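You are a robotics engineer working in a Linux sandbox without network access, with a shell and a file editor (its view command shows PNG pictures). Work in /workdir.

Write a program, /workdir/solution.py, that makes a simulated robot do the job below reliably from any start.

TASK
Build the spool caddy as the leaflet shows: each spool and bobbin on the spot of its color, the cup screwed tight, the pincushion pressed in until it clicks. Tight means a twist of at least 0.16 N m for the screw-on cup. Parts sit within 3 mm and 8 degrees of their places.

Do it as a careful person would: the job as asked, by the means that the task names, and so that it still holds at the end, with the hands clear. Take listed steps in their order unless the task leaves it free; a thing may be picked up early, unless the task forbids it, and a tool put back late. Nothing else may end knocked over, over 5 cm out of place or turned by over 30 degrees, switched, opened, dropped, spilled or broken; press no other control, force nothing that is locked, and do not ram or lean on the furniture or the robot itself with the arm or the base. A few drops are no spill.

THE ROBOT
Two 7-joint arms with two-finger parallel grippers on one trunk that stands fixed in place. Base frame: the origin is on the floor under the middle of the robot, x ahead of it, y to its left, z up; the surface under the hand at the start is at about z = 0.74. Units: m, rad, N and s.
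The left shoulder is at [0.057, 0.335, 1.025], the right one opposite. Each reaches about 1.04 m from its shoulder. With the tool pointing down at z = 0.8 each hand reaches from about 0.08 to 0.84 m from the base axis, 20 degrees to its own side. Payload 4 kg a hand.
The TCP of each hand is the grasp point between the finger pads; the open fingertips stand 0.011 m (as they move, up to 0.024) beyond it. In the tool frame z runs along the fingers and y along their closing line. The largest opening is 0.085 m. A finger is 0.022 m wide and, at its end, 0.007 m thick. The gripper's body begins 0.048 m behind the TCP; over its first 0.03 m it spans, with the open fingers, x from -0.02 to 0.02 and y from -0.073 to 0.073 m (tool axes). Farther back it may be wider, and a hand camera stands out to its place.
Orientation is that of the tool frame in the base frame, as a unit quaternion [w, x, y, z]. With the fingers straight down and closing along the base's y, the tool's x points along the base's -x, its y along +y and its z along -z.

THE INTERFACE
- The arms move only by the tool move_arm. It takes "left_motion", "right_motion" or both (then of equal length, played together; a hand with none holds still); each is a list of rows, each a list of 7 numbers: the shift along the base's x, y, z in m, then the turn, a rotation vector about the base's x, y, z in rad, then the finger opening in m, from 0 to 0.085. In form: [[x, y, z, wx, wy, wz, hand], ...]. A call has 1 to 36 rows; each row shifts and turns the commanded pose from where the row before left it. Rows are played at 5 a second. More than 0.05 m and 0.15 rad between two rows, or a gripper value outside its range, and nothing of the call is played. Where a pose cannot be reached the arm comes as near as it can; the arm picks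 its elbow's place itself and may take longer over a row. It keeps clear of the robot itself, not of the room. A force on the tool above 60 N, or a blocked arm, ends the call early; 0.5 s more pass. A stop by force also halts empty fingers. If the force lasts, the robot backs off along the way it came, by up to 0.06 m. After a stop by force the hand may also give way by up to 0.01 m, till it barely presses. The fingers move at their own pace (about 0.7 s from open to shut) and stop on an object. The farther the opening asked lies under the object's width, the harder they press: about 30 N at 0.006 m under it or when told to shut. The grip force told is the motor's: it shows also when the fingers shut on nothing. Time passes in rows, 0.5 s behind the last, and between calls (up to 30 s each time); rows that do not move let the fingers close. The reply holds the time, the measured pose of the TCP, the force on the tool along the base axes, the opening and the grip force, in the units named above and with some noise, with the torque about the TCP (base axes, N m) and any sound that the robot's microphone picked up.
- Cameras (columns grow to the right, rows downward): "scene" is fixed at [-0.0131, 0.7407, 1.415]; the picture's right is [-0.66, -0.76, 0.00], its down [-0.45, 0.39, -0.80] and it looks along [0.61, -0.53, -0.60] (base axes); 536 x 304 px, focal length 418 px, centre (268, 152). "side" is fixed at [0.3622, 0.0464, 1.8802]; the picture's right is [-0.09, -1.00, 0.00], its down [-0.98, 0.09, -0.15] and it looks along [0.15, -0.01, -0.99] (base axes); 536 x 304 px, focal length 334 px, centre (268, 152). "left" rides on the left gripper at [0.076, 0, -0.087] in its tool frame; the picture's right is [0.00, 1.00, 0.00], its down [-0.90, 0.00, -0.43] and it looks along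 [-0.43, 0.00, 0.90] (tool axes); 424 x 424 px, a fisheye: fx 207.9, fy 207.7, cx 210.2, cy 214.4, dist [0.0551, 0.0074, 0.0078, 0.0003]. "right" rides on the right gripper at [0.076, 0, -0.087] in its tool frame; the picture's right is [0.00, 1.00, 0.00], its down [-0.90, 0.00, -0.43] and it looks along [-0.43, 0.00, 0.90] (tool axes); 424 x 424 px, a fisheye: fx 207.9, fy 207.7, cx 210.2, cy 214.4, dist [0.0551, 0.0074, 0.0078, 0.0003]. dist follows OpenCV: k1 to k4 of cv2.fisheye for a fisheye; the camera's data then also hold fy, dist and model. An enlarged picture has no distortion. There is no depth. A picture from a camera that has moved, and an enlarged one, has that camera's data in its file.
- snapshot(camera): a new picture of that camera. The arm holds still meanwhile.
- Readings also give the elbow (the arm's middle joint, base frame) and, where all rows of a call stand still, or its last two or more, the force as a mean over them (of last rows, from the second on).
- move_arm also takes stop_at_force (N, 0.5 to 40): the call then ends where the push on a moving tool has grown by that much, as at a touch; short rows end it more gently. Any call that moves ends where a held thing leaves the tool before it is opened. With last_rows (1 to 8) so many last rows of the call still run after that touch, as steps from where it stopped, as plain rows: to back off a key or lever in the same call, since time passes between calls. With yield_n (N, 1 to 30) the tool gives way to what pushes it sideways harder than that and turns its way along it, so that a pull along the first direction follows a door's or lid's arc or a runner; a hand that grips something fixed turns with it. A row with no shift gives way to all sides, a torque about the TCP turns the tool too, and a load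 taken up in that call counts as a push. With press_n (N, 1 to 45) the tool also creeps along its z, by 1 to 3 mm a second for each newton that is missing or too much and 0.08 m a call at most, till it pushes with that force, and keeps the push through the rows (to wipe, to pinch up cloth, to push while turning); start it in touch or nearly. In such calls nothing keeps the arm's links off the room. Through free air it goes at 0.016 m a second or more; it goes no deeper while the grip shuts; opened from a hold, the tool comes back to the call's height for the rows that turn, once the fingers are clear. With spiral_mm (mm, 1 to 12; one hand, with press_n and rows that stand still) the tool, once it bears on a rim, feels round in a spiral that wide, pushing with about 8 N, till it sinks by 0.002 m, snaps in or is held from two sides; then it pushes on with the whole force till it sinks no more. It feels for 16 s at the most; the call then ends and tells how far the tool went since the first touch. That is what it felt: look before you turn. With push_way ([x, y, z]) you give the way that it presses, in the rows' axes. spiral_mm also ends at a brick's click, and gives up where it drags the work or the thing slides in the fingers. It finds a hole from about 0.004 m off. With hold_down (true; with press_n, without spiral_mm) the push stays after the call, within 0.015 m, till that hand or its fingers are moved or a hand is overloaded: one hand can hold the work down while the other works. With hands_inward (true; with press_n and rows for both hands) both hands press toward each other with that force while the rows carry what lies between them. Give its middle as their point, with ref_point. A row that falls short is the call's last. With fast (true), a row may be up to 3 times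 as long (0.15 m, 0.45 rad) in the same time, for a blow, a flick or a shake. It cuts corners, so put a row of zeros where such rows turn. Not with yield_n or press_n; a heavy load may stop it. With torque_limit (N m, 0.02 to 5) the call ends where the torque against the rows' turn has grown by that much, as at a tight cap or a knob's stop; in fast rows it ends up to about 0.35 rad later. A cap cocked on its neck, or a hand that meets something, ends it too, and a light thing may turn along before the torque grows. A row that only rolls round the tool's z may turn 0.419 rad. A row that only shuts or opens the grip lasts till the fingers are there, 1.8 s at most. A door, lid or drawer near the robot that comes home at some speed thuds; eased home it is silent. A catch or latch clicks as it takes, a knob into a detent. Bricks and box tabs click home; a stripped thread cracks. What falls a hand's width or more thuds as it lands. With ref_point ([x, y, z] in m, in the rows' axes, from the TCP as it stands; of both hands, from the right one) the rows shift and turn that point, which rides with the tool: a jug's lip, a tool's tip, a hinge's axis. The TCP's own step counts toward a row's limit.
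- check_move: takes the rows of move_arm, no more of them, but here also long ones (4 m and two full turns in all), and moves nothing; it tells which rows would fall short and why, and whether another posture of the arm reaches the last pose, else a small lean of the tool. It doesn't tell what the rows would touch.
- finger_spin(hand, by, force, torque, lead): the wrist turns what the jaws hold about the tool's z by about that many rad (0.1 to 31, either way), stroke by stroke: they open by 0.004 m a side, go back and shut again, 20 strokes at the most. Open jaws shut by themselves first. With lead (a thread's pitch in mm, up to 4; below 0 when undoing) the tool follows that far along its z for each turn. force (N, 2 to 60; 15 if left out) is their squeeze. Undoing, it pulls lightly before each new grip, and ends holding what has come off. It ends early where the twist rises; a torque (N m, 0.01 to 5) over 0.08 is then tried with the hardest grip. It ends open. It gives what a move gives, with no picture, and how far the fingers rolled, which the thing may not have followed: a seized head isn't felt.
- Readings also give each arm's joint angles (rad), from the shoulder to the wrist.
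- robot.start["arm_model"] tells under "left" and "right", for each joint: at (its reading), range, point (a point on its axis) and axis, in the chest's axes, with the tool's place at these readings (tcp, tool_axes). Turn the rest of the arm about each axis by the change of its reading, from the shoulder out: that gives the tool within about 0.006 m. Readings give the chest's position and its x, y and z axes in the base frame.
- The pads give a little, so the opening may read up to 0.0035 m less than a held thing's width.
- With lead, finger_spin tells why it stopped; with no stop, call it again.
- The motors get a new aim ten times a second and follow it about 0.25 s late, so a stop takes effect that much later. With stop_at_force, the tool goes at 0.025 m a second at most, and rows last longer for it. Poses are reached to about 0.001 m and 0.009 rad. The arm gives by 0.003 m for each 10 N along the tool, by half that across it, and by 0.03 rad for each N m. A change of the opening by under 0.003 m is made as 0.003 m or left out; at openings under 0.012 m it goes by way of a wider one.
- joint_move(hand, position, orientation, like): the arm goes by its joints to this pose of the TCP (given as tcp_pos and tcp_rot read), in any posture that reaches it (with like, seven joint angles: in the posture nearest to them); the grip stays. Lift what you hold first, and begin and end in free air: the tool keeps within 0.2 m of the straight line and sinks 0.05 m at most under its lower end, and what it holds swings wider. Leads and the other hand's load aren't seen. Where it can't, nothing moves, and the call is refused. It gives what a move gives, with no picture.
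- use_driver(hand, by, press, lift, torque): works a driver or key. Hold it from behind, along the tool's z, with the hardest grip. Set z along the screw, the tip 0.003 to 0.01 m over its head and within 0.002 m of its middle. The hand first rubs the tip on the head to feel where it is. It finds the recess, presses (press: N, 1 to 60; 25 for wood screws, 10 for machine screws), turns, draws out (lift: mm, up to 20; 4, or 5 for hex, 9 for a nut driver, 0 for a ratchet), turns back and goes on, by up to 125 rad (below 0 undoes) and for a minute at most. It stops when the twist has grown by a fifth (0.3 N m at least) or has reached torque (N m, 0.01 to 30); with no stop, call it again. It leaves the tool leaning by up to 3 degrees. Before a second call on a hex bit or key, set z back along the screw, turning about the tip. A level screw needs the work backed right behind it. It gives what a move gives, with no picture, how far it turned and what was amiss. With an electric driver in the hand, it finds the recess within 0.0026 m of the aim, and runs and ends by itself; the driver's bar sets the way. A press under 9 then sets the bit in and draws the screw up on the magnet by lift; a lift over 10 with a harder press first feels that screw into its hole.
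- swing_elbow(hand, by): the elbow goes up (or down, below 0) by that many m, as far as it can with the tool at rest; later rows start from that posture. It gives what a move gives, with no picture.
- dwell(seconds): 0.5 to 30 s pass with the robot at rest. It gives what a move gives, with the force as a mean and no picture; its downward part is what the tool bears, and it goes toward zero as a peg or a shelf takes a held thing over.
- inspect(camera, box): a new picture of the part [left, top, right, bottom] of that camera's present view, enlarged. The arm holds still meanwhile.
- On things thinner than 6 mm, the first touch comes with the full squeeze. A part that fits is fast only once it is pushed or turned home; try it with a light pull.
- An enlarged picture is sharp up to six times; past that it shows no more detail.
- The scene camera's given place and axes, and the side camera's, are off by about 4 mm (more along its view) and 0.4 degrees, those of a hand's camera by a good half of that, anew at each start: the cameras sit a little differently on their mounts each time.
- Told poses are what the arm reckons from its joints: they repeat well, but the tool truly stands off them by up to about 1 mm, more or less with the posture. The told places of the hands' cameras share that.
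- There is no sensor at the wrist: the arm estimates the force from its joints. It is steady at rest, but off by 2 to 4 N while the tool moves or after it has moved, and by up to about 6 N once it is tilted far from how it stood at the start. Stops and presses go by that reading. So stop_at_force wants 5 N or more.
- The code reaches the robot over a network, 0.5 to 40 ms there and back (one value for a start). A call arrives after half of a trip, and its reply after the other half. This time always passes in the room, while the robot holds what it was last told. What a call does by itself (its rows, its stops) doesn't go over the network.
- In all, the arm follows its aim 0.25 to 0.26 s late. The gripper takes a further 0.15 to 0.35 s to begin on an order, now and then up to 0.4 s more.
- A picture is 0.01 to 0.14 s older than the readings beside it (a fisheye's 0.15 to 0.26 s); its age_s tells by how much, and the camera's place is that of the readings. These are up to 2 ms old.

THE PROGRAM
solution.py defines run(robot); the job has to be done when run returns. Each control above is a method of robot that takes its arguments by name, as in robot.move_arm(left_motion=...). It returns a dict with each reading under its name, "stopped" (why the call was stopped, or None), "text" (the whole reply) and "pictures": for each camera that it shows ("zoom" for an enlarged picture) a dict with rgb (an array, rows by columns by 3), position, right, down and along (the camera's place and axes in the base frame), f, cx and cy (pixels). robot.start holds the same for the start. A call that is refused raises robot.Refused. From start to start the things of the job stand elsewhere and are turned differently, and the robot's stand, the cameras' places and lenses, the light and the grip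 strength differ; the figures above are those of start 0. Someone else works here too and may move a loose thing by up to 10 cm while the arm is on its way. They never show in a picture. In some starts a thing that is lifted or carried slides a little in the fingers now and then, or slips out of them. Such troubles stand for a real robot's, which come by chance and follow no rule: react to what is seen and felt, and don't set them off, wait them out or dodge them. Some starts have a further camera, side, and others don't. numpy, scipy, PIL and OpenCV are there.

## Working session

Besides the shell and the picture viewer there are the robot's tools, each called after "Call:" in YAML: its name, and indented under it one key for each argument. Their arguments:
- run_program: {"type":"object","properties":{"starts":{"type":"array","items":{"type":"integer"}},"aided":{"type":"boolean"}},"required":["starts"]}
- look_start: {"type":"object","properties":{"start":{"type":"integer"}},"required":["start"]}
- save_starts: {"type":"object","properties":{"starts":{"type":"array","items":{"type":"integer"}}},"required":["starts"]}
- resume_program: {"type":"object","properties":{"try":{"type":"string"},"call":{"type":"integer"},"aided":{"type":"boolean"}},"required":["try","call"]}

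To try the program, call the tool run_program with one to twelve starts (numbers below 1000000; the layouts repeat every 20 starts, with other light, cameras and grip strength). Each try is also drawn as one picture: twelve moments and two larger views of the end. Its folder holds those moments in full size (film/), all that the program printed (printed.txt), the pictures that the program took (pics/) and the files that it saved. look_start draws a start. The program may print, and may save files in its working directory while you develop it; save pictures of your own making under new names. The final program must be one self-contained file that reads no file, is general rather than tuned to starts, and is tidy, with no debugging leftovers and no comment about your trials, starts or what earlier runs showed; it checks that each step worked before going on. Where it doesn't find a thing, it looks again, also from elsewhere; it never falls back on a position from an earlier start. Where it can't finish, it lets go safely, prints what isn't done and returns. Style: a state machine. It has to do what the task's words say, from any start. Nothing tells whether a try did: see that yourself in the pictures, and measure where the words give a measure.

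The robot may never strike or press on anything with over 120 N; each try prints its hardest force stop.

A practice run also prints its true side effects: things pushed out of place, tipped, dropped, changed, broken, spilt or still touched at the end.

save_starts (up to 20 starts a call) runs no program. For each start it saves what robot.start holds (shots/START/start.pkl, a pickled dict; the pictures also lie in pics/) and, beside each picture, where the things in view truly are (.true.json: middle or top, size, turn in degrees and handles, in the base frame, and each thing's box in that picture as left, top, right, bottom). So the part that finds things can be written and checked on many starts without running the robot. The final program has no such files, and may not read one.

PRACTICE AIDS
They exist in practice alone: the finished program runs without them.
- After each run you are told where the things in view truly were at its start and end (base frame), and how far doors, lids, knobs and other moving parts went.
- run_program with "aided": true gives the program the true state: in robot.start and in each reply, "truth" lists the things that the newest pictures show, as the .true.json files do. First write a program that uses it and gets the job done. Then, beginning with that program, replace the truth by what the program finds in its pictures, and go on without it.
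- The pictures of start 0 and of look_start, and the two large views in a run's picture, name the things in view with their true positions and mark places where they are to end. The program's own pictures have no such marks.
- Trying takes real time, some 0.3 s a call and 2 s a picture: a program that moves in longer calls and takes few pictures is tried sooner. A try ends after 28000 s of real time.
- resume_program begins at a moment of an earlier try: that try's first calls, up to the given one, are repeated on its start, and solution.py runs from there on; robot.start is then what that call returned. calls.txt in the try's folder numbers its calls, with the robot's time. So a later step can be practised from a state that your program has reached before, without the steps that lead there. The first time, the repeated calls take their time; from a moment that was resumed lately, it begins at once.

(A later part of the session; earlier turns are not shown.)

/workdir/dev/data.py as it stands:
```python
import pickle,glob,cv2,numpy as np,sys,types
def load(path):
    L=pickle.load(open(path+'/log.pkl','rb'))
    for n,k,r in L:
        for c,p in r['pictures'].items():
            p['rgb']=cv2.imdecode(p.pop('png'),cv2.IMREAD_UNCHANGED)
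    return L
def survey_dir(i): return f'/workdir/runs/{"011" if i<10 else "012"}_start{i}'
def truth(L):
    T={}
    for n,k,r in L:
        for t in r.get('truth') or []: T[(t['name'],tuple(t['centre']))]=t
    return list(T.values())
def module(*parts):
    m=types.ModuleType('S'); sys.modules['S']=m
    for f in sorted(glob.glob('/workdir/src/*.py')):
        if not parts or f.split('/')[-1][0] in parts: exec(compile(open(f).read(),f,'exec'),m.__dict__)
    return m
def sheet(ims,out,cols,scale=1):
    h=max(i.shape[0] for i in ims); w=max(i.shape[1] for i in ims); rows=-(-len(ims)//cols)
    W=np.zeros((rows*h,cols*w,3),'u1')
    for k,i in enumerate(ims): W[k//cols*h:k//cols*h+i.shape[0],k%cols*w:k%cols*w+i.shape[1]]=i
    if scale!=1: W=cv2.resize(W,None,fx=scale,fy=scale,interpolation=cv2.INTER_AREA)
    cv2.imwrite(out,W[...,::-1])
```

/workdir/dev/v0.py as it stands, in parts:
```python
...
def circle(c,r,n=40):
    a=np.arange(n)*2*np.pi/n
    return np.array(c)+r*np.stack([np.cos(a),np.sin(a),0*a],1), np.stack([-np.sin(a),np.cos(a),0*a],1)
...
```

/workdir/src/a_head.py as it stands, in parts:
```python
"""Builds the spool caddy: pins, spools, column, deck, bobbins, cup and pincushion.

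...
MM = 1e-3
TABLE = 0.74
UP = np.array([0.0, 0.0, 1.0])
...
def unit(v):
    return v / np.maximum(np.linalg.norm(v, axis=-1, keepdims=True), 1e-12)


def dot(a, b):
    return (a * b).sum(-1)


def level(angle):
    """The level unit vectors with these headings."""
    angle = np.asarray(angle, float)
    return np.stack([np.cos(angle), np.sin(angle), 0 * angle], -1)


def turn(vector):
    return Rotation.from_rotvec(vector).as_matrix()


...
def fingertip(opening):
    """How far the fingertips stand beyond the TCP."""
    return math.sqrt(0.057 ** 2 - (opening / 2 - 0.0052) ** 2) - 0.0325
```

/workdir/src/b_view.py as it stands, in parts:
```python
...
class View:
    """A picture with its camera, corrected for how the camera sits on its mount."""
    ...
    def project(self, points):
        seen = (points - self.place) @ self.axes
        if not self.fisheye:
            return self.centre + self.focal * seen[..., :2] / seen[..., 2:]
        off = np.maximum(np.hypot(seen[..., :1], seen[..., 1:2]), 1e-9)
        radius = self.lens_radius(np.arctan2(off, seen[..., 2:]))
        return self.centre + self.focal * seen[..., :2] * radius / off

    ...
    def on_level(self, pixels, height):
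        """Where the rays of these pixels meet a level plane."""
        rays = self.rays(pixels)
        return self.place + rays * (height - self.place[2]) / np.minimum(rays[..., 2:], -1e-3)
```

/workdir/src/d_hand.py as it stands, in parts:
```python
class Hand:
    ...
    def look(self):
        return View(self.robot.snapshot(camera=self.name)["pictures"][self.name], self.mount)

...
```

View /workdir/tmp/a.png

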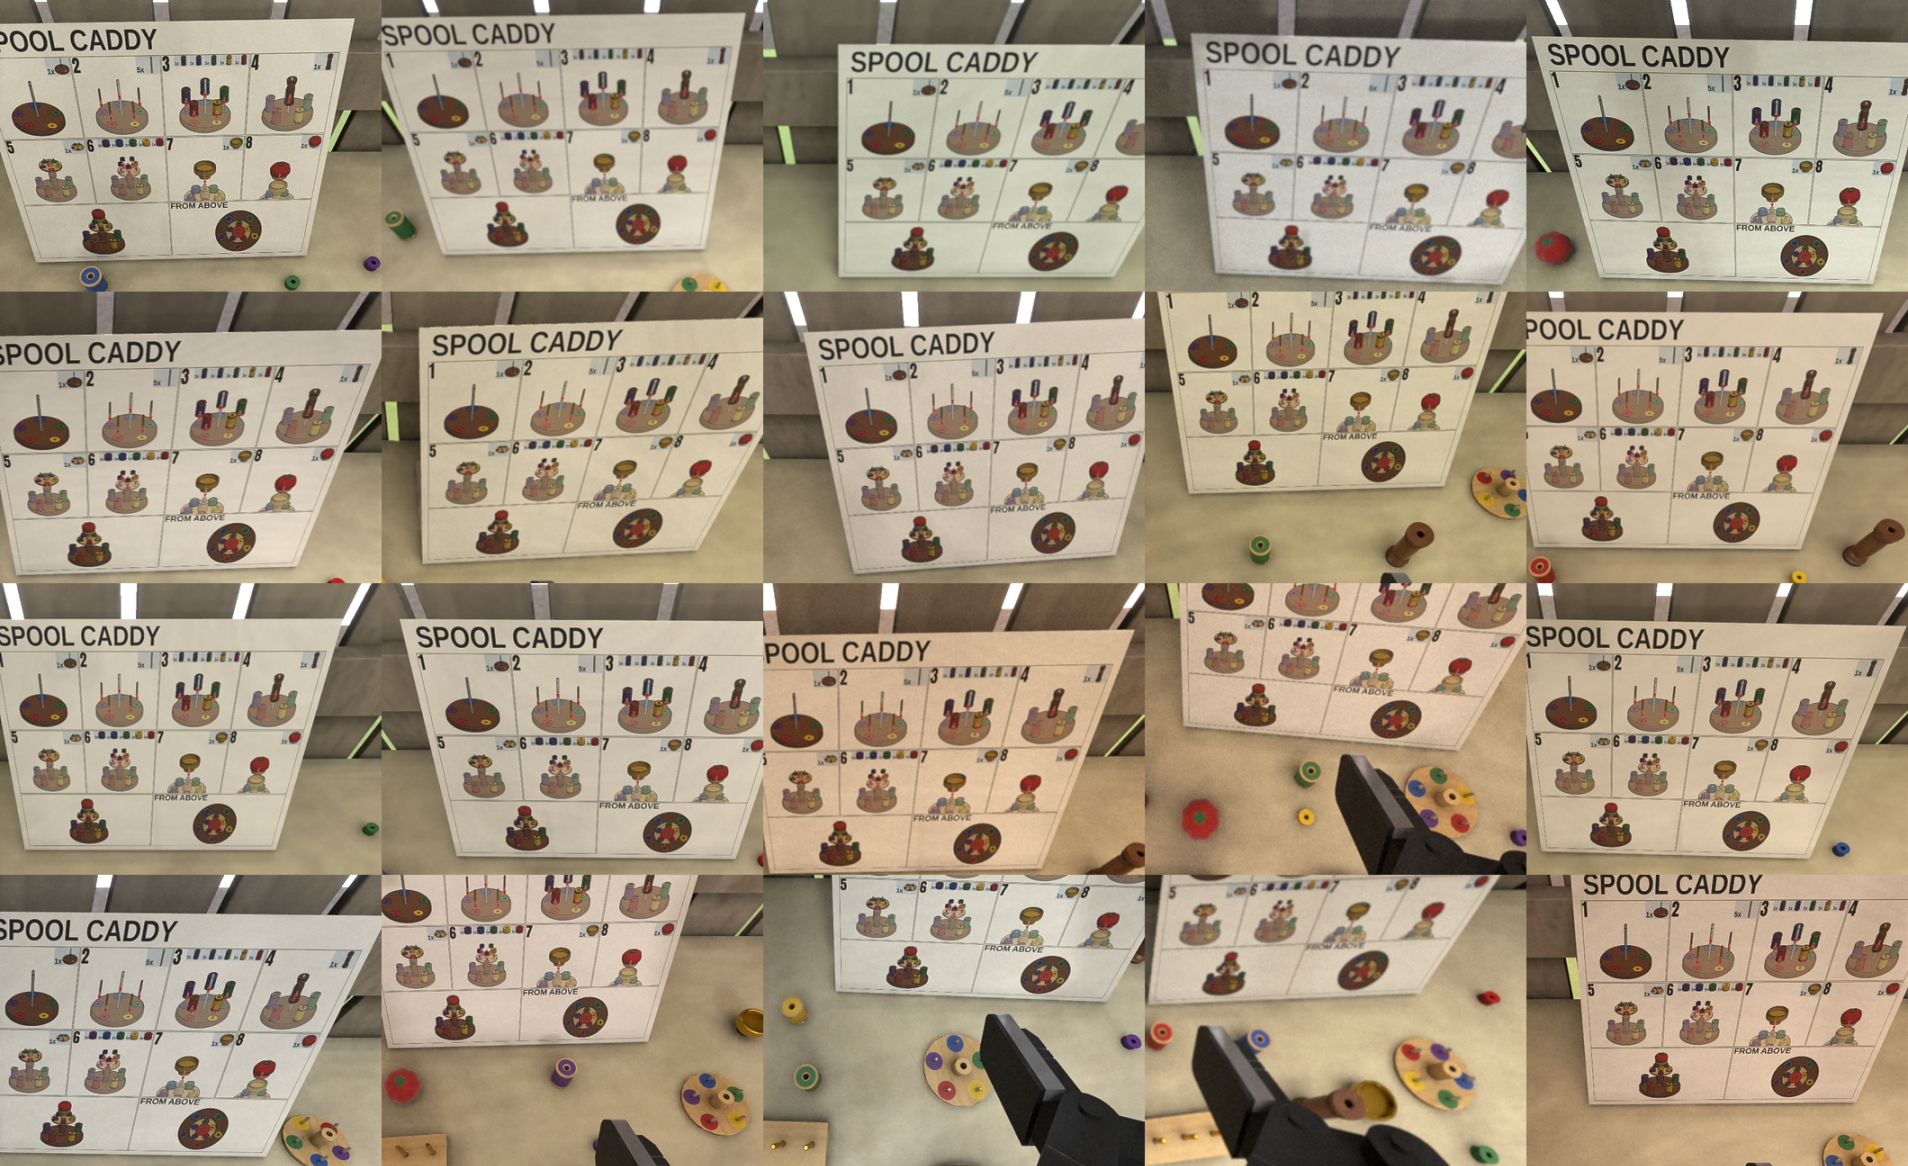

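```bash
cd /workdir; cat > tmp/c1.py <<'E'
import sys; sys.path.insert(0,'dev')
from data import *
S=module('a','b'); np.set_printoptions(precision=2,suppress=True,linewidth=200)
plot=np.full((800,800,3),255,'u1')
def put(c,col):
    l=np.log(np.maximum(c,0.02)); a,b=l[0]-l[1],l[2]-l[1]
    cv2.circle(plot,(int(400+a*180),int(400-b*180)),2,col,-1)
for k in np.arange(-2,2.1,0.5):
    cv2.line(plot,(int(400+k*180),0),(int(400+k*180),800),(200,200,200)); cv2.line(plot,(0,int(400+k*180)),(800,int(400+k*180)),(200,200,200))
for i in range(20):
    L=load(survey_dir(i)); T=truth(L); out=[]
    for n,k,r in L:
        if n!='snapshot': continue
        v=S.View(r['pictures'][k['camera']],np.zeros(6))
        g=np.stack(np.meshgrid(np.arange(424.),np.arange(240.)),-1); P=v.on_level(g,0.74)
        m=(P[...,0]>0.33)&(P[...,0]<0.98)&(abs(P[...,1])<0.56)&(v.rgb[:240].sum(-1)>30)
        t=np.median(v.rgb[:240][m],0); out.append((k['camera'][0],t.astype(int).tolist()))
        im=cv2.GaussianBlur(v.rgb.astype('f4'),(0,0),0.7)/t
        def at(p):
            u=v.project(np.array(p)).round().astype(int)
            if 5<u[0]<419 and 5<u[1]<240 and np.hypot(*(u-212))<230: return im[u[1],u[0]]
        for th in T:
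            c=np.array(th['centre']); w=S.unit((v.place-c)*[1,1,0])
            nm=th['name'].split()[-1]
            p={'spool':c+w*0.0144,'bobbin':c+w*0.007+[0,0,0.006],'base':[c[0]+0.035,c[1],0.762],'column':c+w*0.0135,'pincushion':c+w*0.016+[0,0,0.012],'cup':c,'block':c+[0.015,0,0.009],'deck':c+w*0.017-[0,0,0.009]}.get(nm)
            if p is None: continue
            q=at(p)
            if q is not None: put(q,{'spool':(255,0,0),'bobbin':(0,0,255),'base':(120,60,0),'column':(0,0,0),'pincushion':(255,0,255),'cup':(0,200,0),'block':(0,200,200),'deck':(0,120,120)}[nm])
    if i<8: print(i,out)
cv2.imwrite('tmp/a.png',plot[...,::-1])
E
python3 tmp/c1.py
```

```text
0 [('l', [154, 143, 116]), ('r', [198, 165, 127]), ('l', [158, 147, 119]), ('l', [154, 142, 114]), ('r', [201, 167, 128]), ('r', [205, 171, 131])]
1 [('l', [179, 168, 141]), ('r', [185, 169, 140]), ('l', [180, 169, 142]), ('l', [151, 138, 112]), ('r', [172, 157, 129]), ('r', [179, 164, 134])]
2 [('l', [142, 138, 110]), ('r', [162, 150, 120]), ('l', [129, 124, 99]), ('l', [122, 118, 95]), ('r', [154, 141, 111]), ('r', [177, 164, 131])]
3 [('l', [163, 154, 131]), ('r', [151, 142, 119]), ('l', [160, 151, 129]), ('l', [134, 126, 108]), ('r', [139, 130, 108]), ('r', [134, 126, 105])]
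4 [('l', [166, 160, 132]), ('r', [185, 170, 137]), ('l', [157, 151, 124]), ('l', [130, 123, 101]), ('r', [160, 147, 117]), ('r', [149, 135, 106])]
5 [('l', [187, 172, 143]), ('r', [254, 248, 212]), ('l', [173, 158, 131]), ('l', [135, 123, 102]), ('r', [254, 241, 205]), ('r', [251, 231, 198])]
6 [('l', [190, 170, 130]), ('r', [176, 163, 129]), ('l', [177, 158, 121]), ('l', [166, 150, 113]), ('r', [162, 149, 116]), ('r', [165, 154, 122])]
7 [('l', [186, 169, 138]), ('r', [194, 179, 148]), ('l', [183, 167, 136]), ('l', [156, 140, 110]), ('r', [159, 147, 120]), ('r', [161, 149, 122])]
```

View /workdir/tmp/a.png

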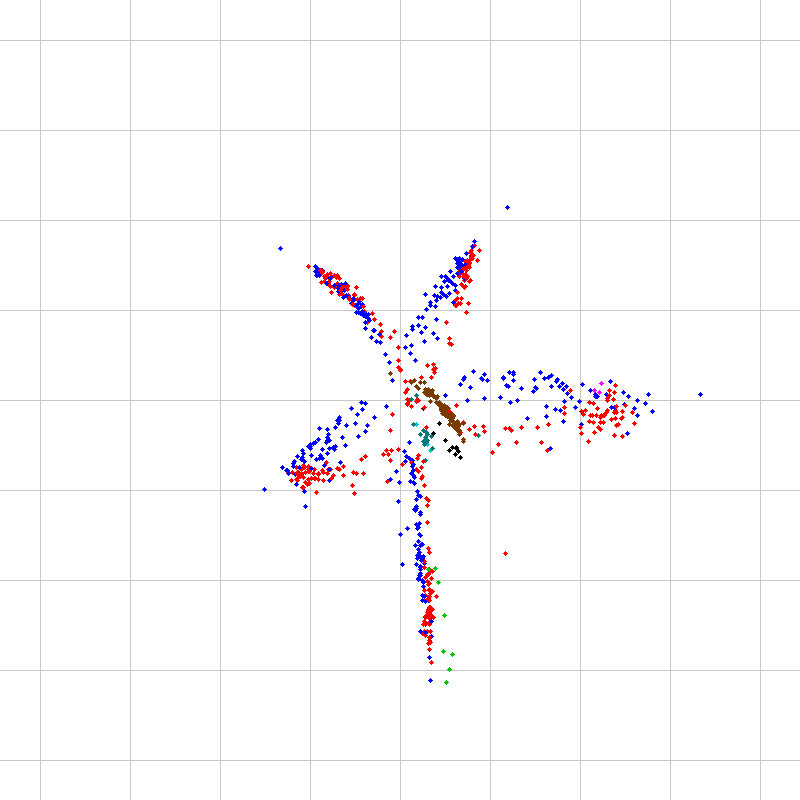

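```bash
cd /workdir; python3 - <<'E'
import sys; sys.path.insert(0,'dev')
from data import *
ims=[];st=[]
for i in range(20):
    L=load(survey_dir(i))
    P=[r['pictures'][k['camera']]['rgb'] for n,k,r in L if n=='snapshot']
    for j in (2,4):
        im=P[j][:260]; g=im.astype('f4').mean(-1)
        st.append((i,j,int(np.median(g)),round(float(np.median(np.abs(g-cv2.GaussianBlur(g,(0,0),1)))),2),round(float(np.percentile(np.abs(cv2.Laplacian(g,cv2.CV_32F)),99.5)/np.median(g)),2)))
    ims.append(P[4 if i%2 else 2][:260])
print(st)
sheet(ims,'tmp/a.png',4)
E
```

```text
[(0, 2, 140, 0.85, 0.73), (0, 4, 164, 1.0, 0.48), (1, 2, 161, 0.5, 0.21), (1, 4, 150, 0.58, 0.24), (2, 2, 115, 0.51, 0.3), (2, 4, 136, 0.75, 0.55), (3, 2, 143, 1.2, 0.25), (3, 4, 124, 0.74, 0.45), (4, 2, 140, 0.72, 0.65), (4, 4, 136, 1.09, 0.98), (5, 2, 147, 0.56, 0.52), (5, 4, 230, 0.59, 0.24), (6, 2, 148, 0.82, 0.43), (6, 4, 143, 1.27, 0.64), (7, 2, 161, 0.86, 0.35), (7, 4, 141, 1.21, 0.61), (8, 2, 126, 0.59, 0.46), (8, 4, 137, 1.26, 1.06), (9, 2, 160, 0.58, 0.44), (9, 4, 140, 0.59, 0.4), (10, 2, 158, 0.55, 0.55), (10, 4, 149, 1.15, 0.26), (11, 2, 146, 0.63, 0.56), (11, 4, 154, 0.65, 0.26), (12, 2, 130, 0.95, 0.37), (12, 4, 143, 0.49, 0.22), (13, 2, 173, 1.41, 0.41), (13, 4, 131, 0.75, 0.53), (14, 2, 170, 0.75, 0.59), (14, 4, 193, 0.63, 0.27), (15, 2, 142, 0.85, 0.71), (15, 4, 128, 0.94, 0.6), (16, 2, 186, 1.02, 0.64), (16, 4, 168, 1.31, 0.61), (17, 2, 168, 1.03, 0.66), (17, 4, 161, 1.16, 0.71), (18, 2, 140, 0.91, 0.23), (18, 4, 112, 0.56, 1.04), (19, 2, 147, 1.08, 0.75), (19, 4, 163, 1.27, 0.59)]
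```

View /workdir/tmp/a.png

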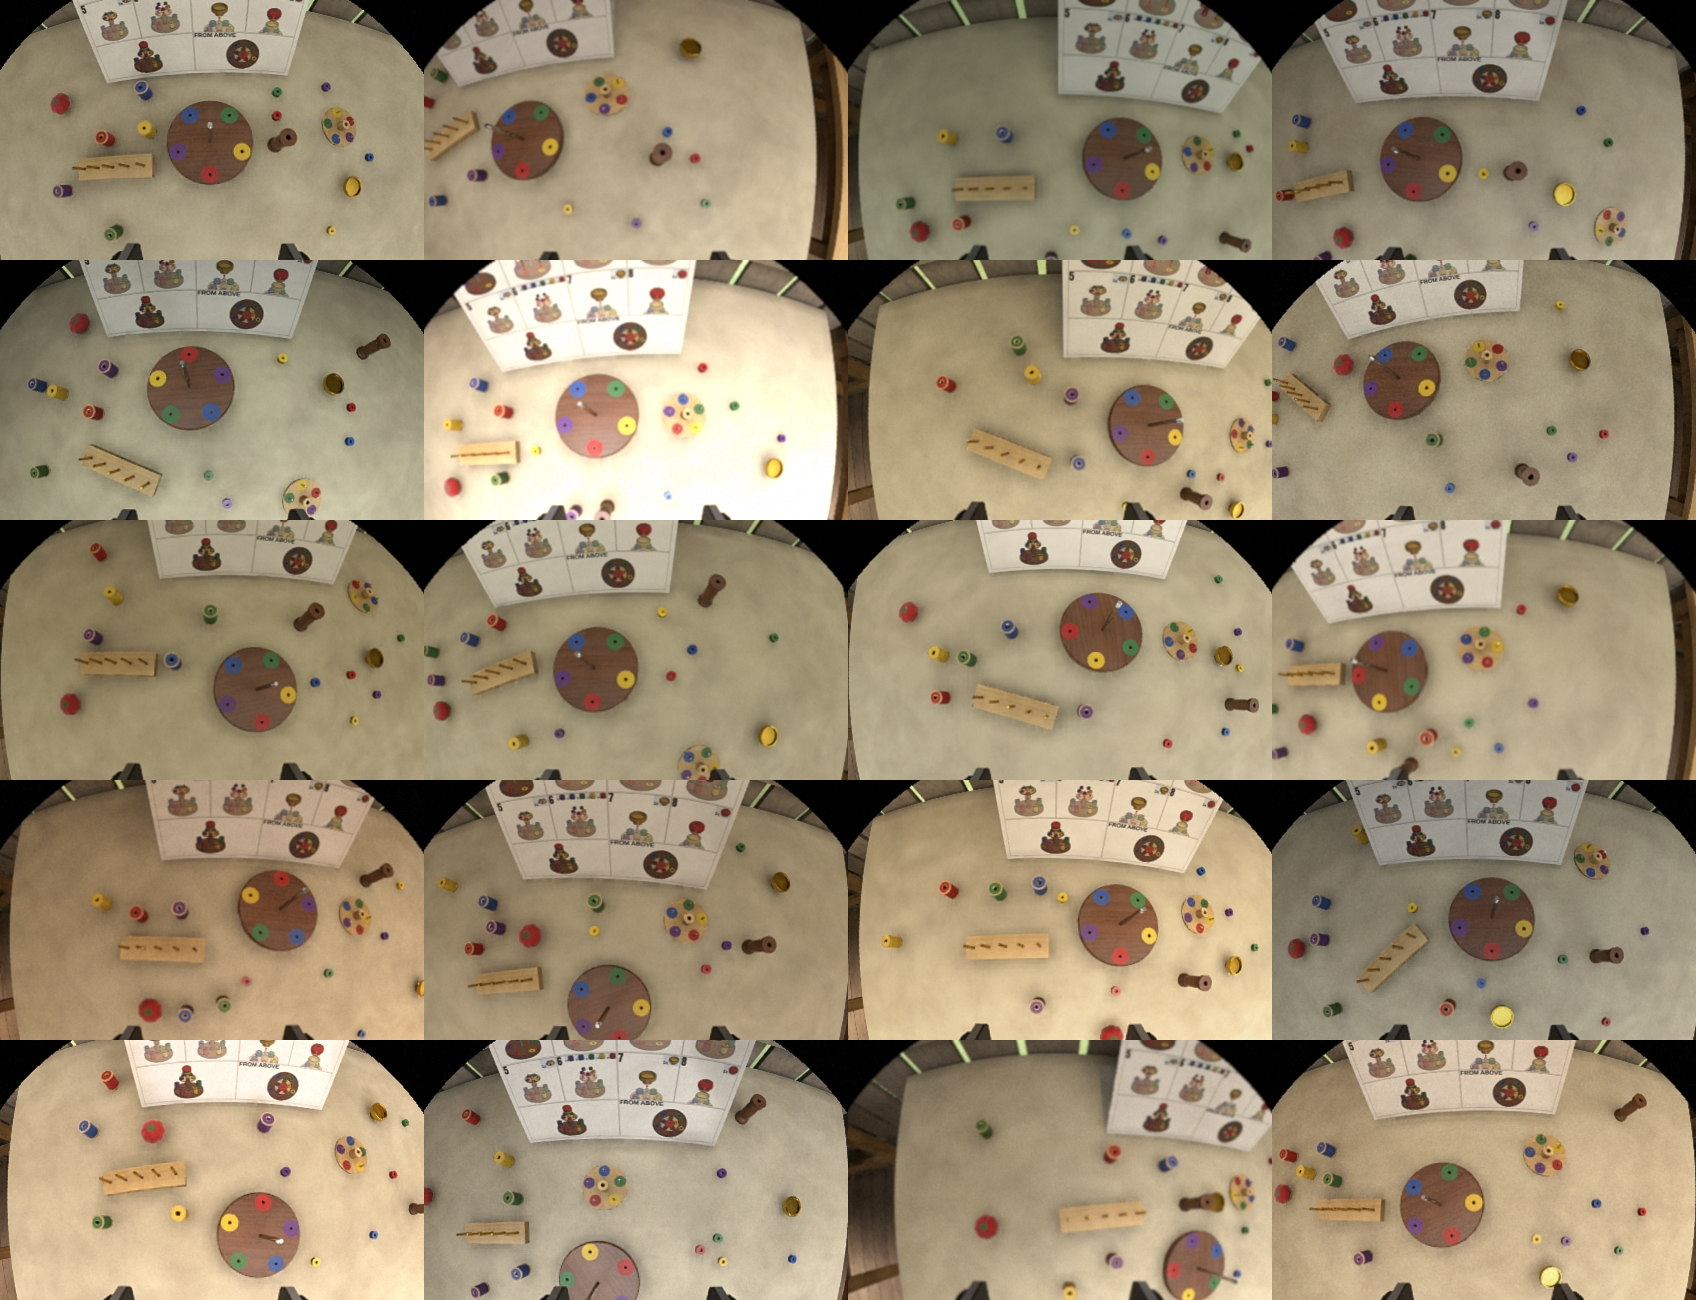

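```bash
cd /workdir; cat > tmp/c2.py <<'E'
import sys; sys.path.insert(0,'dev')
from data import *
S=module('a','b'); np.set_printoptions(precision=2,suppress=True,linewidth=200)
def ramp(x,a,b): return np.clip((x-a)/(b-a),0,1)
def paints(rgb,white):
    h,s,v=cv2.split(cv2.cvtColor(cv2.GaussianBlur(rgb.astype('f4'),(0,0),0.7)/white.astype('f4'),cv2.COLOR_RGB2HSV))
    def hue(c,w,soft): return ramp(np.abs((h-c+180)%360-180),w+soft,w)
    return dict(red=hue(-5,12,6)*ramp(s,.25,.4),yellow=hue(50,11,5)*ramp(s,.4,.55),green=hue(125,45,15)*ramp(s,.1,.2),blue=hue(212,25,10)*ramp(s,.12,.22),purple=hue(282,32,12)*ramp(s,.12,.22),
      walnut=hue(17,10,6)*ramp(s,.12,.22)*ramp(s,.75,.65),wood=hue(35,6,5)*ramp(s,.29,.38)*ramp(s,.7,.6),paper=ramp(s,.17,.11)*ramp(v,.5,.7))
col=dict(red=(255,0,0),yellow=(255,255,0),green=(0,255,0),blue=(0,80,255),purple=(200,0,255),walnut=(140,70,20),wood=(0,200,200),paper=(255,255,255))
ims=[]
for i,j in [(0,2),(5,4),(3,4),(11,4),(15,2),(17,4),(18,2),(16,2)]:
    L=load(survey_dir(i)); P=[r['pictures'][k['camera']] for n,k,r in L if n=='snapshot']
    pix=[]
    for p in ([P[0],P[2],P[3]] if j in(0,2,3) else [P[1],P[4],P[5]]):
        v=S.View(p,np.zeros(6)); g=np.stack(np.meshgrid(np.arange(424.),np.arange(240.)),-1); Q=v.on_level(g,0.74)
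        m=(Q[...,0]>0.33)&(Q[...,0]<0.98)&(abs(Q[...,1])<0.56)&(v.rgb[:240].sum(-1)>30)&(v.rgb[:240].max(-1)<250); pix.append(v.rgb[:240][m])
    pix=np.vstack(pix).astype(float); t=np.median(pix/pix[:,1:2],0)*np.median(pix[:,1]); white=t/[1.08,1,0.81]
    M=paints(P[j]['rgb'],white)
    o=sum(M[k][...,None]*np.array(col[k]) for k in M)
    ims+= [P[j]['rgb'][:260],np.clip(o,0,255).astype('u1')[:260]]
sheet(ims,'tmp/a.png',4)
E
python3 tmp/c2.py
```

```text
/workdir/tmp/c2.py:18: RuntimeWarning: divide by zero encountered in divide
  pix=np.vstack(pix).astype(float); t=np.median(pix/pix[:,1:2],0)*np.median(pix[:,1]); white=t/[1.08,1,0.81]
/workdir/tmp/c2.py:18: RuntimeWarning: invalid value encountered in divide
  pix=np.vstack(pix).astype(float); t=np.median(pix/pix[:,1:2],0)*np.median(pix[:,1]); white=t/[1.08,1,0.81]
/workdir/tmp/c2.py:21: RuntimeWarning: invalid value encountered in cast
  ims+= [P[j]['rgb'][:260],np.clip(o,0,255).astype('u1')[:260]]
```

View /workdir/tmp/a.png

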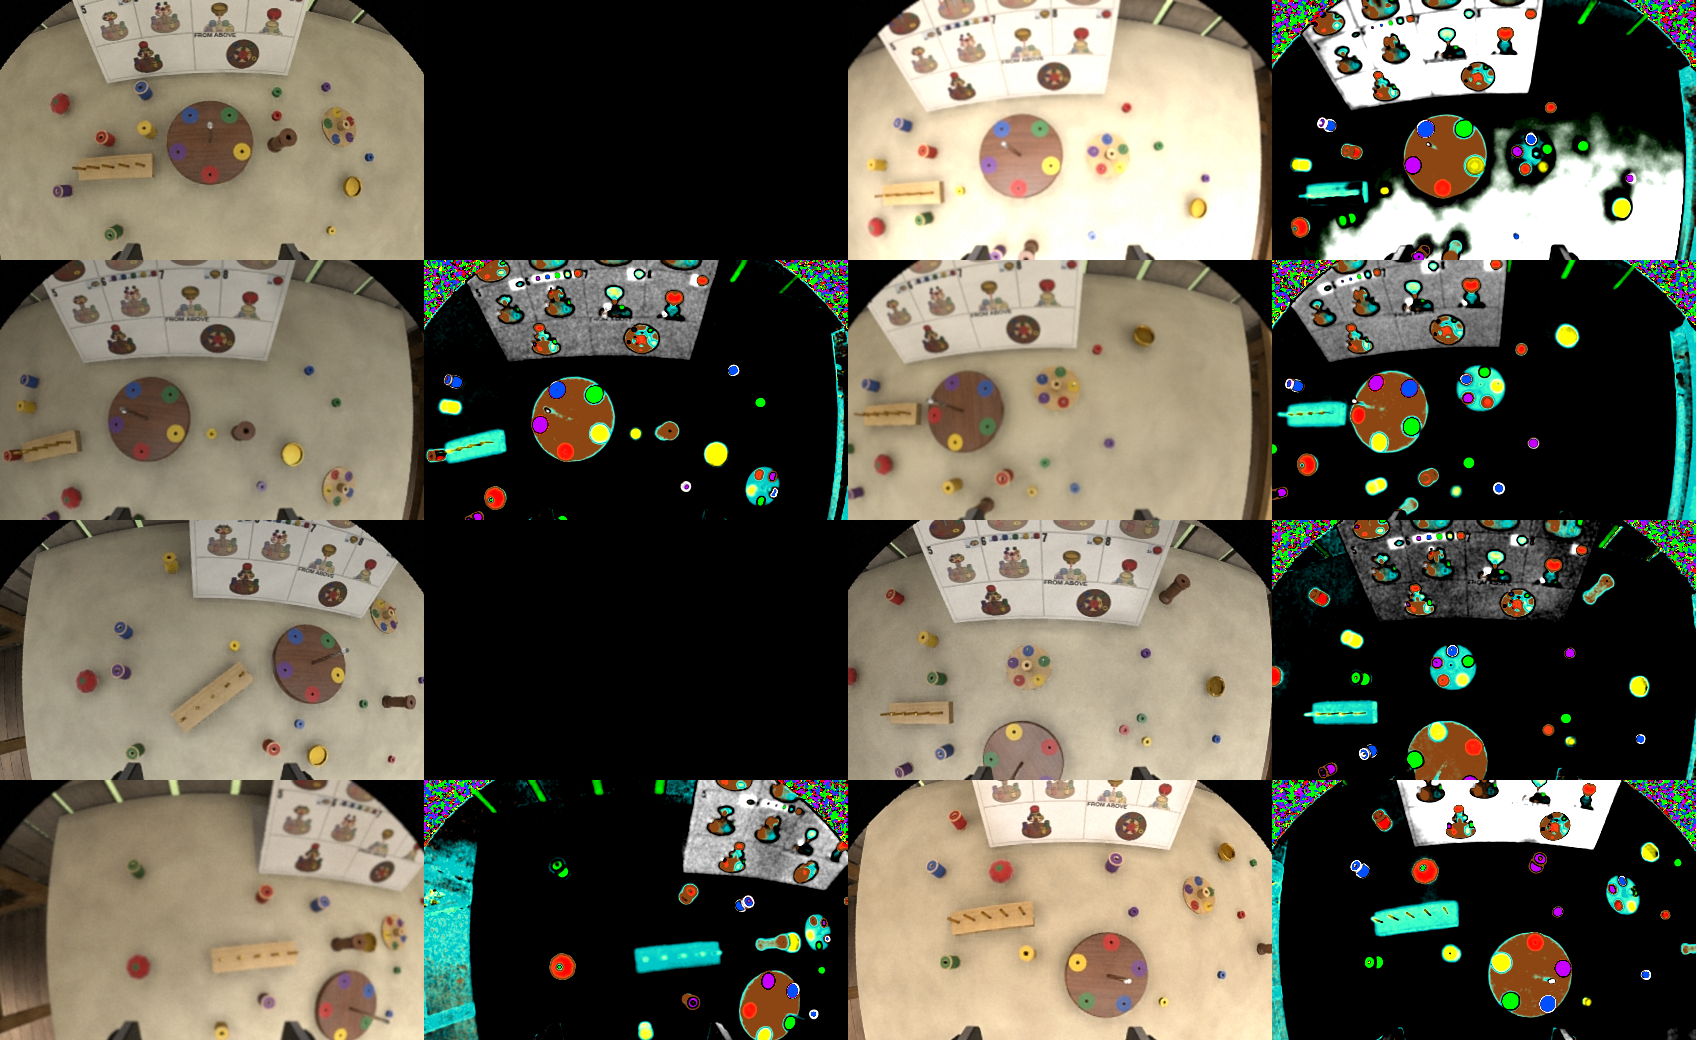

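```bash
cd /workdir/src; cat > a_parts.py <<'E'
# ---------------------------------------------------------------- the kit, as the leaflet shows it

COLOURS = ("red", "yellow", "green", "blue", "purple")
SPOT_ANGLES = np.arange(5) * 2 * np.pi / 5
DECK_TURN = np.pi / 5


@dataclass(frozen=True)
class Kind:
    """A turned part. All measures are in mm, with heights counted from its foot."""

    name: str
    radius: float
    height: float
    grip_width: float = 0
    tips_at: float = 0      # height of the fingertips in a grip
    bulk: tuple = ()        # (radius, from, to) of the cylinder that shows its colour
    rims: tuple = ()        # (radius, height) of circles that are seen whole from above
    hems: tuple = ()        # (radius, height) of circles whose near half is seen
    walls: tuple = ()       # (radius, from, to) of cylinders whose outline is seen


BASE = Kind("base", 90, 22)
ROD = Kind("rod", 4, 149, rims=((3, 149),), walls=((4, 100, 147),))
PIN = Kind("pin", 3, 64, 6, 46, (3, 0, 64), rims=((3, 62),), walls=((3, 18, 60),))
SPOOL = Kind("spool", 15.3, 44, 30.6, 22, (14.4, 3, 42), rims=((15.3, 44), (12.5, 44)),
             hems=((15.3, 0), (15.3, 41)), walls=((14.4, 5, 30),))
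COLUMN = Kind("column", 17, 85, 34, 69, (14.5, 0, 85), rims=((17, 85), (5.6, 85)), hems=((17, 0),),
              walls=((13.5, 14, 55),))
DECK = Kind("deck", 49, 30, 22.4, 16, rims=((11.2, 30), (49, 6)))
BOBBIN = Kind("bobbin", 10.25, 11.7, 20.5, 2.5, (10.25, 0, 11.7), rims=((10.25, 11.7), (4, 11.7)),
              hems=((10.25, 0),))
CUP = Kind("cup", 24.3, 28.7, 48.6, 12, (24, 14, 28.7), rims=((24.3, 28.7), (20.5, 28.7)))
CUSHION = Kind("pincushion", 26.5, 37.5, 52, 11, (23, 12, 30), rims=((7.3, 37.5),))
RACK = Kind("rack", 93, 20)
LEAFLET = Kind("leaflet", 212, 260)

BASE_RING, BASE_SPOT, HOLE_DEPTH = 68.8 * MM, 17.7 * MM, 14 * MM
DECK_RING, DECK_SPOT, DECK_PLATE, DECK_PIN = 35 * MM, 12.5 * MM, 6 * MM, 17 * MM
RACK_PITCH, RACK_HALF_WIDTH = 36 * MM, 25 * MM
LEAFLET_SLOPE = np.array([0.148, 0.0, 0.261])


@dataclass(eq=False)
class Thing:
    kind: Kind
    colour: str = ""
    foot: np.ndarray = None
    yaw: float = 0.0
    axis: np.ndarray = field(default_factory=UP.copy)
    fitted: bool = False

    def __str__(self):
        return f"{self.colour} {self.kind.name}" if self.kind in (SPOOL, BOBBIN) else self.kind.name


def placed(points, feet, yaws):
    """Points of a thing's own frame, for each of its supposed places."""
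    yaws = np.asarray(yaws)[..., None]
    return (feet[..., None, :] + points[:, :1] * level(yaws) + points[:, 1:2] * level(yaws + np.pi / 2)
            + points[:, 2:] * UP)


def ring(radius, height, count, centre=0.0):
    return centre + radius * level(np.arange(count) * 2 * np.pi / count) + height * UP


E
cat > c_find.py <<'E'
# ---------------------------------------------------------------- finding things by their colours

# hue from and to in degrees, and the strengths at which a paint begins, is full and ends
PAINTS = {
    "red": (-14, 25, 0.2, 0.42, 9), "purple": (40, 85, 0.15, 0.33, 9), "blue": (108, 150, 0.18, 0.36, 9),
    "green": (165, 240, 0.08, 0.22, 9), "yellow": (-98, -72, 0.22, 0.5, 9),
    "wood": (-76, -42, 0.07, 0.16, 0.7), "walnut": (-55, 30, 0.07, 0.16, 0.6),
    "paper": (75, 135, 0.03, 0.09, 0.4),
}


def ramp(x, zero, one):
    return np.clip((x - zero) / (one - zero), 0, 1)


def chroma(rgb):
    logs = np.log(rgb + 4.0)
    return np.stack([logs[..., 0] - logs[..., 1], logs[..., 2] - logs[..., 1]], -1)


def table_tint(views):
    """The colour that the table has for one camera."""
    spread = np.stack(np.meshgrid(np.linspace(0.34, 0.95, 40), np.linspace(-0.55, 0.55, 70), [TABLE]), -1)
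    samples = []
    for view in views:
        u, v = view.project(spread.reshape(-1, 3)).round().astype(int).T
        clear = (u > 40) & (u < 384) & (v > 40) & (v < 235)
        samples.append(view.rgb[v[clear], u[clear]])
    samples = np.concatenate(samples)
    return np.median(chroma(samples[samples.max(1) < 248]), axis=0)


class Painted:
    """A wide picture sorted into paints, with a mask of what is still open to explanation."""

    def __init__(self, view, tint, hand_balls):
        self.view = view
        rgb = cv2.GaussianBlur(view.rgb.astype(np.float32), (0, 0), 0.7)
        colour = chroma(rgb) - tint
        hue, strength = np.degrees(np.arctan2(colour[..., 1], colour[..., 0])), np.hypot(*colour.T).T
        self.paint = {}
        for name, (low, high, begins, full, ends) in PAINTS.items():
            outside = np.abs((hue - (low + high) / 2 + 180) % 360 - 180) - (high - low) / 2
            self.paint[name] = (ramp(outside, 10, 0) * ramp(strength, begins, full)
                                * ramp(strength, 1.3 * ends, ends))
        self.open = (rgb.max(-1) > 12) & (rgb.min(-1) < 235)
        self.open[[0, -1], :] = self.open[:, [0, -1]] = False
        for *centre, radius in hand_balls:
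            self.cover(centre + radius * np.concatenate([np.eye(3), -np.eye(3)]) * 1.2)

    def cover(self, points):
        """Takes the outline of these points out of further searches."""
        if ((points - self.view.place) @ self.view.axes[:, 2]).min() > 0:
            hull = cv2.convexHull(self.view.project(points).round().astype(np.int32))
            self.open &= cv2.fillConvexPoly(np.zeros(self.open.shape, np.uint8), hull, 1) == 0

    def sums(self, paint, points):
        """How much of a paint lies at the points, and what share of them is in view."""
        u, v = np.moveaxis(self.view.project(points).round().astype(int), -1, 0)
        u, v = np.clip(u, 0, self.open.shape[1] - 1), np.clip(v, 0, self.open.shape[0] - 1)
        return np.array([(self.paint[paint][v, u] * self.open[v, u]).mean(-1), self.open[v, u].mean(-1)])


def rectangle(half_x, half_y, count=8):
    along = np.linspace(-1, 1, count + 2)[1:-1]
    sides = [(x, y) for edge in (-1, 1) for step in along for x, y in ((edge, step), (step, edge))]
    return np.array([(x * half_x, y * half_y, 0) for x, y in sides])


def on_leaflet(margin):
    flat = rectangle(0.5 + margin / 0.3, LEAFLET.radius * MM + margin)
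    return (0.5 + flat[:, :1]) * LEAFLET_SLOPE + flat * [0, 1, 0]


def flat_pattern(kind):
    """(paint, points that show it, points that do not) in the thing's own frame."""
    if kind is LEAFLET:
        return [("paper", np.concatenate([on_leaflet(-0.006), on_leaflet(-0.014)]),
                 np.concatenate([on_leaflet(0.006), on_leaflet(0.014)]))]
    if kind is RACK:
        top = RACK.height * MM * UP
        inside = np.concatenate([rectangle(0.086, 0.020), rectangle(0.080, 0.013)])
        return [("wood", inside + top, np.concatenate([rectangle(0.096, 0.031), rectangle(0.1, 0.036)]) + top)]
    spread, spot, height = ((BASE_RING, BASE_SPOT, BASE.height * MM) if kind is BASE
                            else (DECK_RING, DECK_SPOT, DECK_PLATE))
    return [(colour, ring(0.65 * spot, height, 8, centre), ring(1.4 * spot, height, 8, centre))
            for colour, centre in zip(COLOURS, spread * level(SPOT_ANGLES))]


def solid_pattern(thing, eye, feet, axes):
    """Points inside and just outside the outline that a cylinder has for this eye."""
    radius, low, high = np.array(thing.kind.bulk) * MM
    middle = feet + axes * (low + high) / 2
    sight = unit(middle - eye)
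    across = unit(np.cross(sight, axes) + 1e-9)
    angles = (np.arange(14)[:, None] + 0.5) * 2 * np.pi / 14
    out = across[:, None] * np.cos(angles) + np.cross(across, sight)[:, None] * np.sin(angles)
    axes = axes[:, None]
    edge = (axes * np.clip(1.5 * np.sin(angles), -1, 1) * (high - low) / 2
            + radius * unit(out - axes * dot(out, axes)[..., None]))
    middle = middle[:, None]
    return [(thing.colour, np.concatenate([middle + 0.5 * edge, middle + 0.8 * edge], 1),
             middle + edge + out * (2 * MM + 0.012 * np.linalg.norm(middle - eye, axis=-1, keepdims=True)))]


def likeness(thing, pictures, feet, yaws, lying=False):
    """How well the pictures show the thing at each supposed place: about 0.7 where it is."""
    totals = 0
    for picture in pictures:
        if thing.kind.bulk:
            axes = level(yaws) if lying else np.broadcast_to(UP, feet.shape)
            pattern = solid_pattern(thing, picture.view.place, feet, axes)
        else:
            pattern = [(paint, placed(inside, feet, yaws), placed(outside, feet, yaws))
                       for paint, inside, outside in flat_pattern(thing.kind)]
        totals = totals + np.array([[picture.sums(paint, inside), picture.sums(paint, outside)]
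                                    for paint, inside, outside in pattern])
    shares = totals[:, :, 0] / (totals[:, :, 1] + 0.15)
    return (shares[:, 0] - shares[:, 1]).mean(0)


def grid(*axes):
    return np.stack(np.meshgrid(*axes, indexing="ij"), -1).reshape(-1, len(axes))


def search(thing, pictures, near=None, reach=0.13):
    """The place on the table where the pictures show the thing best: (likeness, foot, yaw)."""
    kind = thing.kind
    step = 0.012 if kind in (LEAFLET, RACK, BASE) else 0.006
    places = grid(np.arange(0.28, 1.04, step), np.arange(-0.78, 0.74, step), [TABLE])
    yaws = (np.zeros(1) if kind.bulk else np.arange(-0.4, 0.41, 0.08) if kind is LEAFLET
            else np.arange(0, np.pi if kind is RACK else 2 * np.pi, np.pi / 15))
    if near is not None:
        places = places[np.linalg.norm((places - near)[:, :2], axis=1) < reach]
    guesses = np.column_stack([np.repeat(places, len(yaws), 0), np.tile(yaws, len(places))])
    if kind.bulk:
        marks = [(thing.colour, ring(0.6 * kind.bulk[0] * MM, np.mean(kind.bulk[1:]) * MM, 3))]
    else:
        marks = [(paint, inside[::len(inside) // 4 + 1]) for paint, inside, _ in flat_pattern(kind)[::3]]
    for keep, (paint, points) in zip((6000, 1500), marks):
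        hints = sum(picture.sums(paint, placed(points, guesses[:, :3], guesses[:, 3])) for picture in pictures)
        guesses = guesses[np.argsort(-hints[0] / (hints[1] + 0.15))[:keep]]
    for scale in (0.5, 0.25, 0.12, 0):
        scores = likeness(thing, pictures, guesses[:, :3], guesses[:, 3])
        best = guesses[np.argsort(-scores)[:12]]
        nudges = grid(*[[-1, 0, 1]] * 2, [0], [0] if kind.bulk else [-1, 0, 1])
        guesses = (best[:, None] + nudges * scale * [step, step, 0, np.ptp(yaws[:2])]).reshape(-1, 4)
    return scores.max(), best[0, :3], best[0, 3]


def hull_points(thing):
    """Points whose outline is that of the thing."""
    kind = thing.kind
    if kind is LEAFLET:
        return placed(on_leaflet(0.004), thing.foot, thing.yaw)
    if kind is RACK:
        top = rectangle(0.091, 0.027, 20)
        return placed(np.concatenate([top, top + RACK.height * MM * UP]), thing.foot, thing.yaw)
    top = DECK_PLATE if kind is DECK else kind.height * MM
    points = np.concatenate([ring(kind.radius * MM + MM, height, 20) for height in (0, top)])
    return thing.foot + points @ axis_frame(thing.axis).T


def axis_frame(axis):
    """The shortest turn that takes the upright to this axis."""
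    pivot = np.cross(UP, axis)
    return turn(unit(pivot + [1e-9, 0, 0]) * math.atan2(np.linalg.norm(pivot), axis[2]))


E
cat > d_a_shape.py <<'E'
def hand_balls(opening):
    """The hand as balls (x, y, z, radius) in the tool frame."""
    half, tip = opening / 2 / MM, fingertip(opening) / MM
    finger = [(x, half + 3.2, tip - 4.5, 4.5) for x in (-7, 0, 7)]
    finger += [(x, half + 6.5, tip - back, 7) for x in (-5, 5) for back in (16, 28)]
    for share in (0, 0.5, 1):
        finger.append((0, (1 - share) * (half + 14) + share * 60, (1 - share) * (tip - 46) - share * 75, 14))
        finger += [(x, (1 - share) * (half + 7) + share * 14, (1 - share) * (tip - 46) - share * 62, 7)
                   for x in (-13, 13)]
    body = [(0, 0, -78, 30), (0, 0, -135, 44), (0, 0, -215, 50), (0, 0, -300, 56), (-42, 0, -98, 21),
            (80, 0, -97, 22), (55, -24, -149, 27), (55, 24, -149, 27)]
    return np.array(finger + [(x, -y, z, r) for x, y, z, r in finger] + body) * MM


E
cd ..; cat > tmp/d1.py <<'E'
import sys,time; sys.path.insert(0,'dev')
from data import *
S=module('a','b','c','d'); np.set_printoptions(precision=3,suppress=True,linewidth=200)
from scipy.spatial.transform import Rotation as Rot
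ims=[]
for i in map(int,sys.argv[1:]):
    L=load(survey_dir(i)); T=truth(L); t0=time.time()
    V=[]; last=L[0][2]
    for n,k,r in L:
        if 'left_tcp_pos' in r: last=r
        if n=='snapshot':
            h=k['camera']; q=last[h+'_tcp_rot']; R=Rot.from_quat([*q[1:],q[0]]).as_matrix(); B=S.hand_balls(0.085)[:-7]
            V.append((h,S.View(r['pictures'][h],np.zeros(6)),np.column_stack([last[h+'_tcp_pos']+B[:,:3]@R.T,B[:,3]])))
    tint={h:S.table_tint([v for g,v,b in V if g==h]) for h in('left','right')}
    P=[S.Painted(v,tint[h],b) for h,v,b in V]
    things=[S.Thing(S.LEAFLET),S.Thing(S.BASE),S.Thing(S.DECK),S.Thing(S.RACK),S.Thing(S.CUSHION,'red'),S.Thing(S.CUP,'yellow'),S.Thing(S.COLUMN,'walnut')]+[S.Thing(k,c) for k in(S.SPOOL,S.BOBBIN) for c in S.COLOURS]
    out=[]; err=[]
    for t in things:
        sc,t.foot,t.yaw=S.search(t,P)
        for p in P: p.cover(S.hull_points(t))
        s2=S.search(t,P)[0]
        out.append(f'{sc*100:.0f}/{s2*100:.0f}')
        c=[np.hypot(*(t.foot[:2]-x['centre'][:2])) for x in T if t.kind.name==x['name'].split()[-1]]
        if c: err.append(int(min(c)*1000))
    print(i,' '.join(out),'err',err,f'{time.time()-t0:.0f}s leaf',things[0].foot[:2],round(things[0].yaw,2))
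    p=P[2 if i%2==0 else 4]; im=cv2.resize(p.view.rgb,None,fx=1,fy=1).copy()
    for t in things:
        cv2.polylines(im,[cv2.convexHull(p.view.project(S.hull_points(t)).round().astype('i4'))],True,(0,255,255),1)
    ims.append(im[:280])
sheet(ims,'tmp/a.png',4)
E
python3 tmp/d1.py 0 3 5 11 15 17 18 16
```

```text
0 83/34 91/24 83/26 50/41 92/51 95/63 94/52 80/33 95/22 73/41 59/35 82/34 86/7 64/14 94/33 92/4 90/1 err [2, 2, 1, 2, 0, 2, 1, 2, 1, 0, 1] 18s leaf [0.817 0.132] 0.03
3 74/38 77/21 71/12 81/39 86/39 81/55 88/60 66/26 87/35 62/57 53/38 61/28 59/30 64/19 81/70 79/24 65/19 err [2, 1, 1, 742, 1, 0, 3, 3, 1, 1, 3] 17s leaf [ 0.757 -0.016] -0.04
5 73/28 89/13 76/16 60/46 88/47 70/56 78/52 71/31 88/23 64/60 54/45 63/34 77/3 53/11 83/77 81/10 80/9 err [4, 3, 1, 1, 3, 4, 3, 5, 4, 5, 3] 18s leaf [0.762 0.003] 0.04
11 75/31 92/18 71/17 75/35 92/53 92/55 73/50 80/33 91/19 70/55 59/33 82/36 83/22 51/7 84/71 80/9 82/30 err [5, 3, 0, 3, 2, 3, 2, 2, 2, 3, 3, 1, 4] 18s leaf [0.781 0.075] -0.01
15 77/32 92/24 81/17 75/43 92/43 90/74 92/50 67/31 96/33 76/40 61/32 83/39 78/0 85/16 87/36 78/4 86/2 err [2, 2, 2, 1, 4, 2, 0, 1, 0, 2, 1] 19s leaf [ 0.805 -0.075] -0.01
17 74/28 88/16 82/17 76/46 91/58 83/61 95/59 83/31 94/21 64/54 57/35 79/33 79/6 51/7 84/67 80/5 82/7 err [5, 2, 5, 6, 5, 4, 4, 6, 3, 2, 5] 18s leaf [ 0.755 -0.069] -0.04
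18 76/47 81/24 81/17 73/54 91/50 83/41 87/48 77/38 65/38 63/56 49/33 61/39 84/9 88/12 83/62 76/4 92/11 err [2, 2, 3, 3, 3, 3, 3, 1, 2, 3, 2] 19s leaf [ 0.78  -0.216] 0.06
16 81/32 91/23 82/19 76/41 90/59 95/56 94/60 81/39 90/25 71/44 67/34 89/34 92/5 64/8 93/16 86/13 87/6 err [1, 0, 1, 0, 3, 1, 3, 0, 1, 3, 2] 19s leaf [0.844 0.039] 0.03
```

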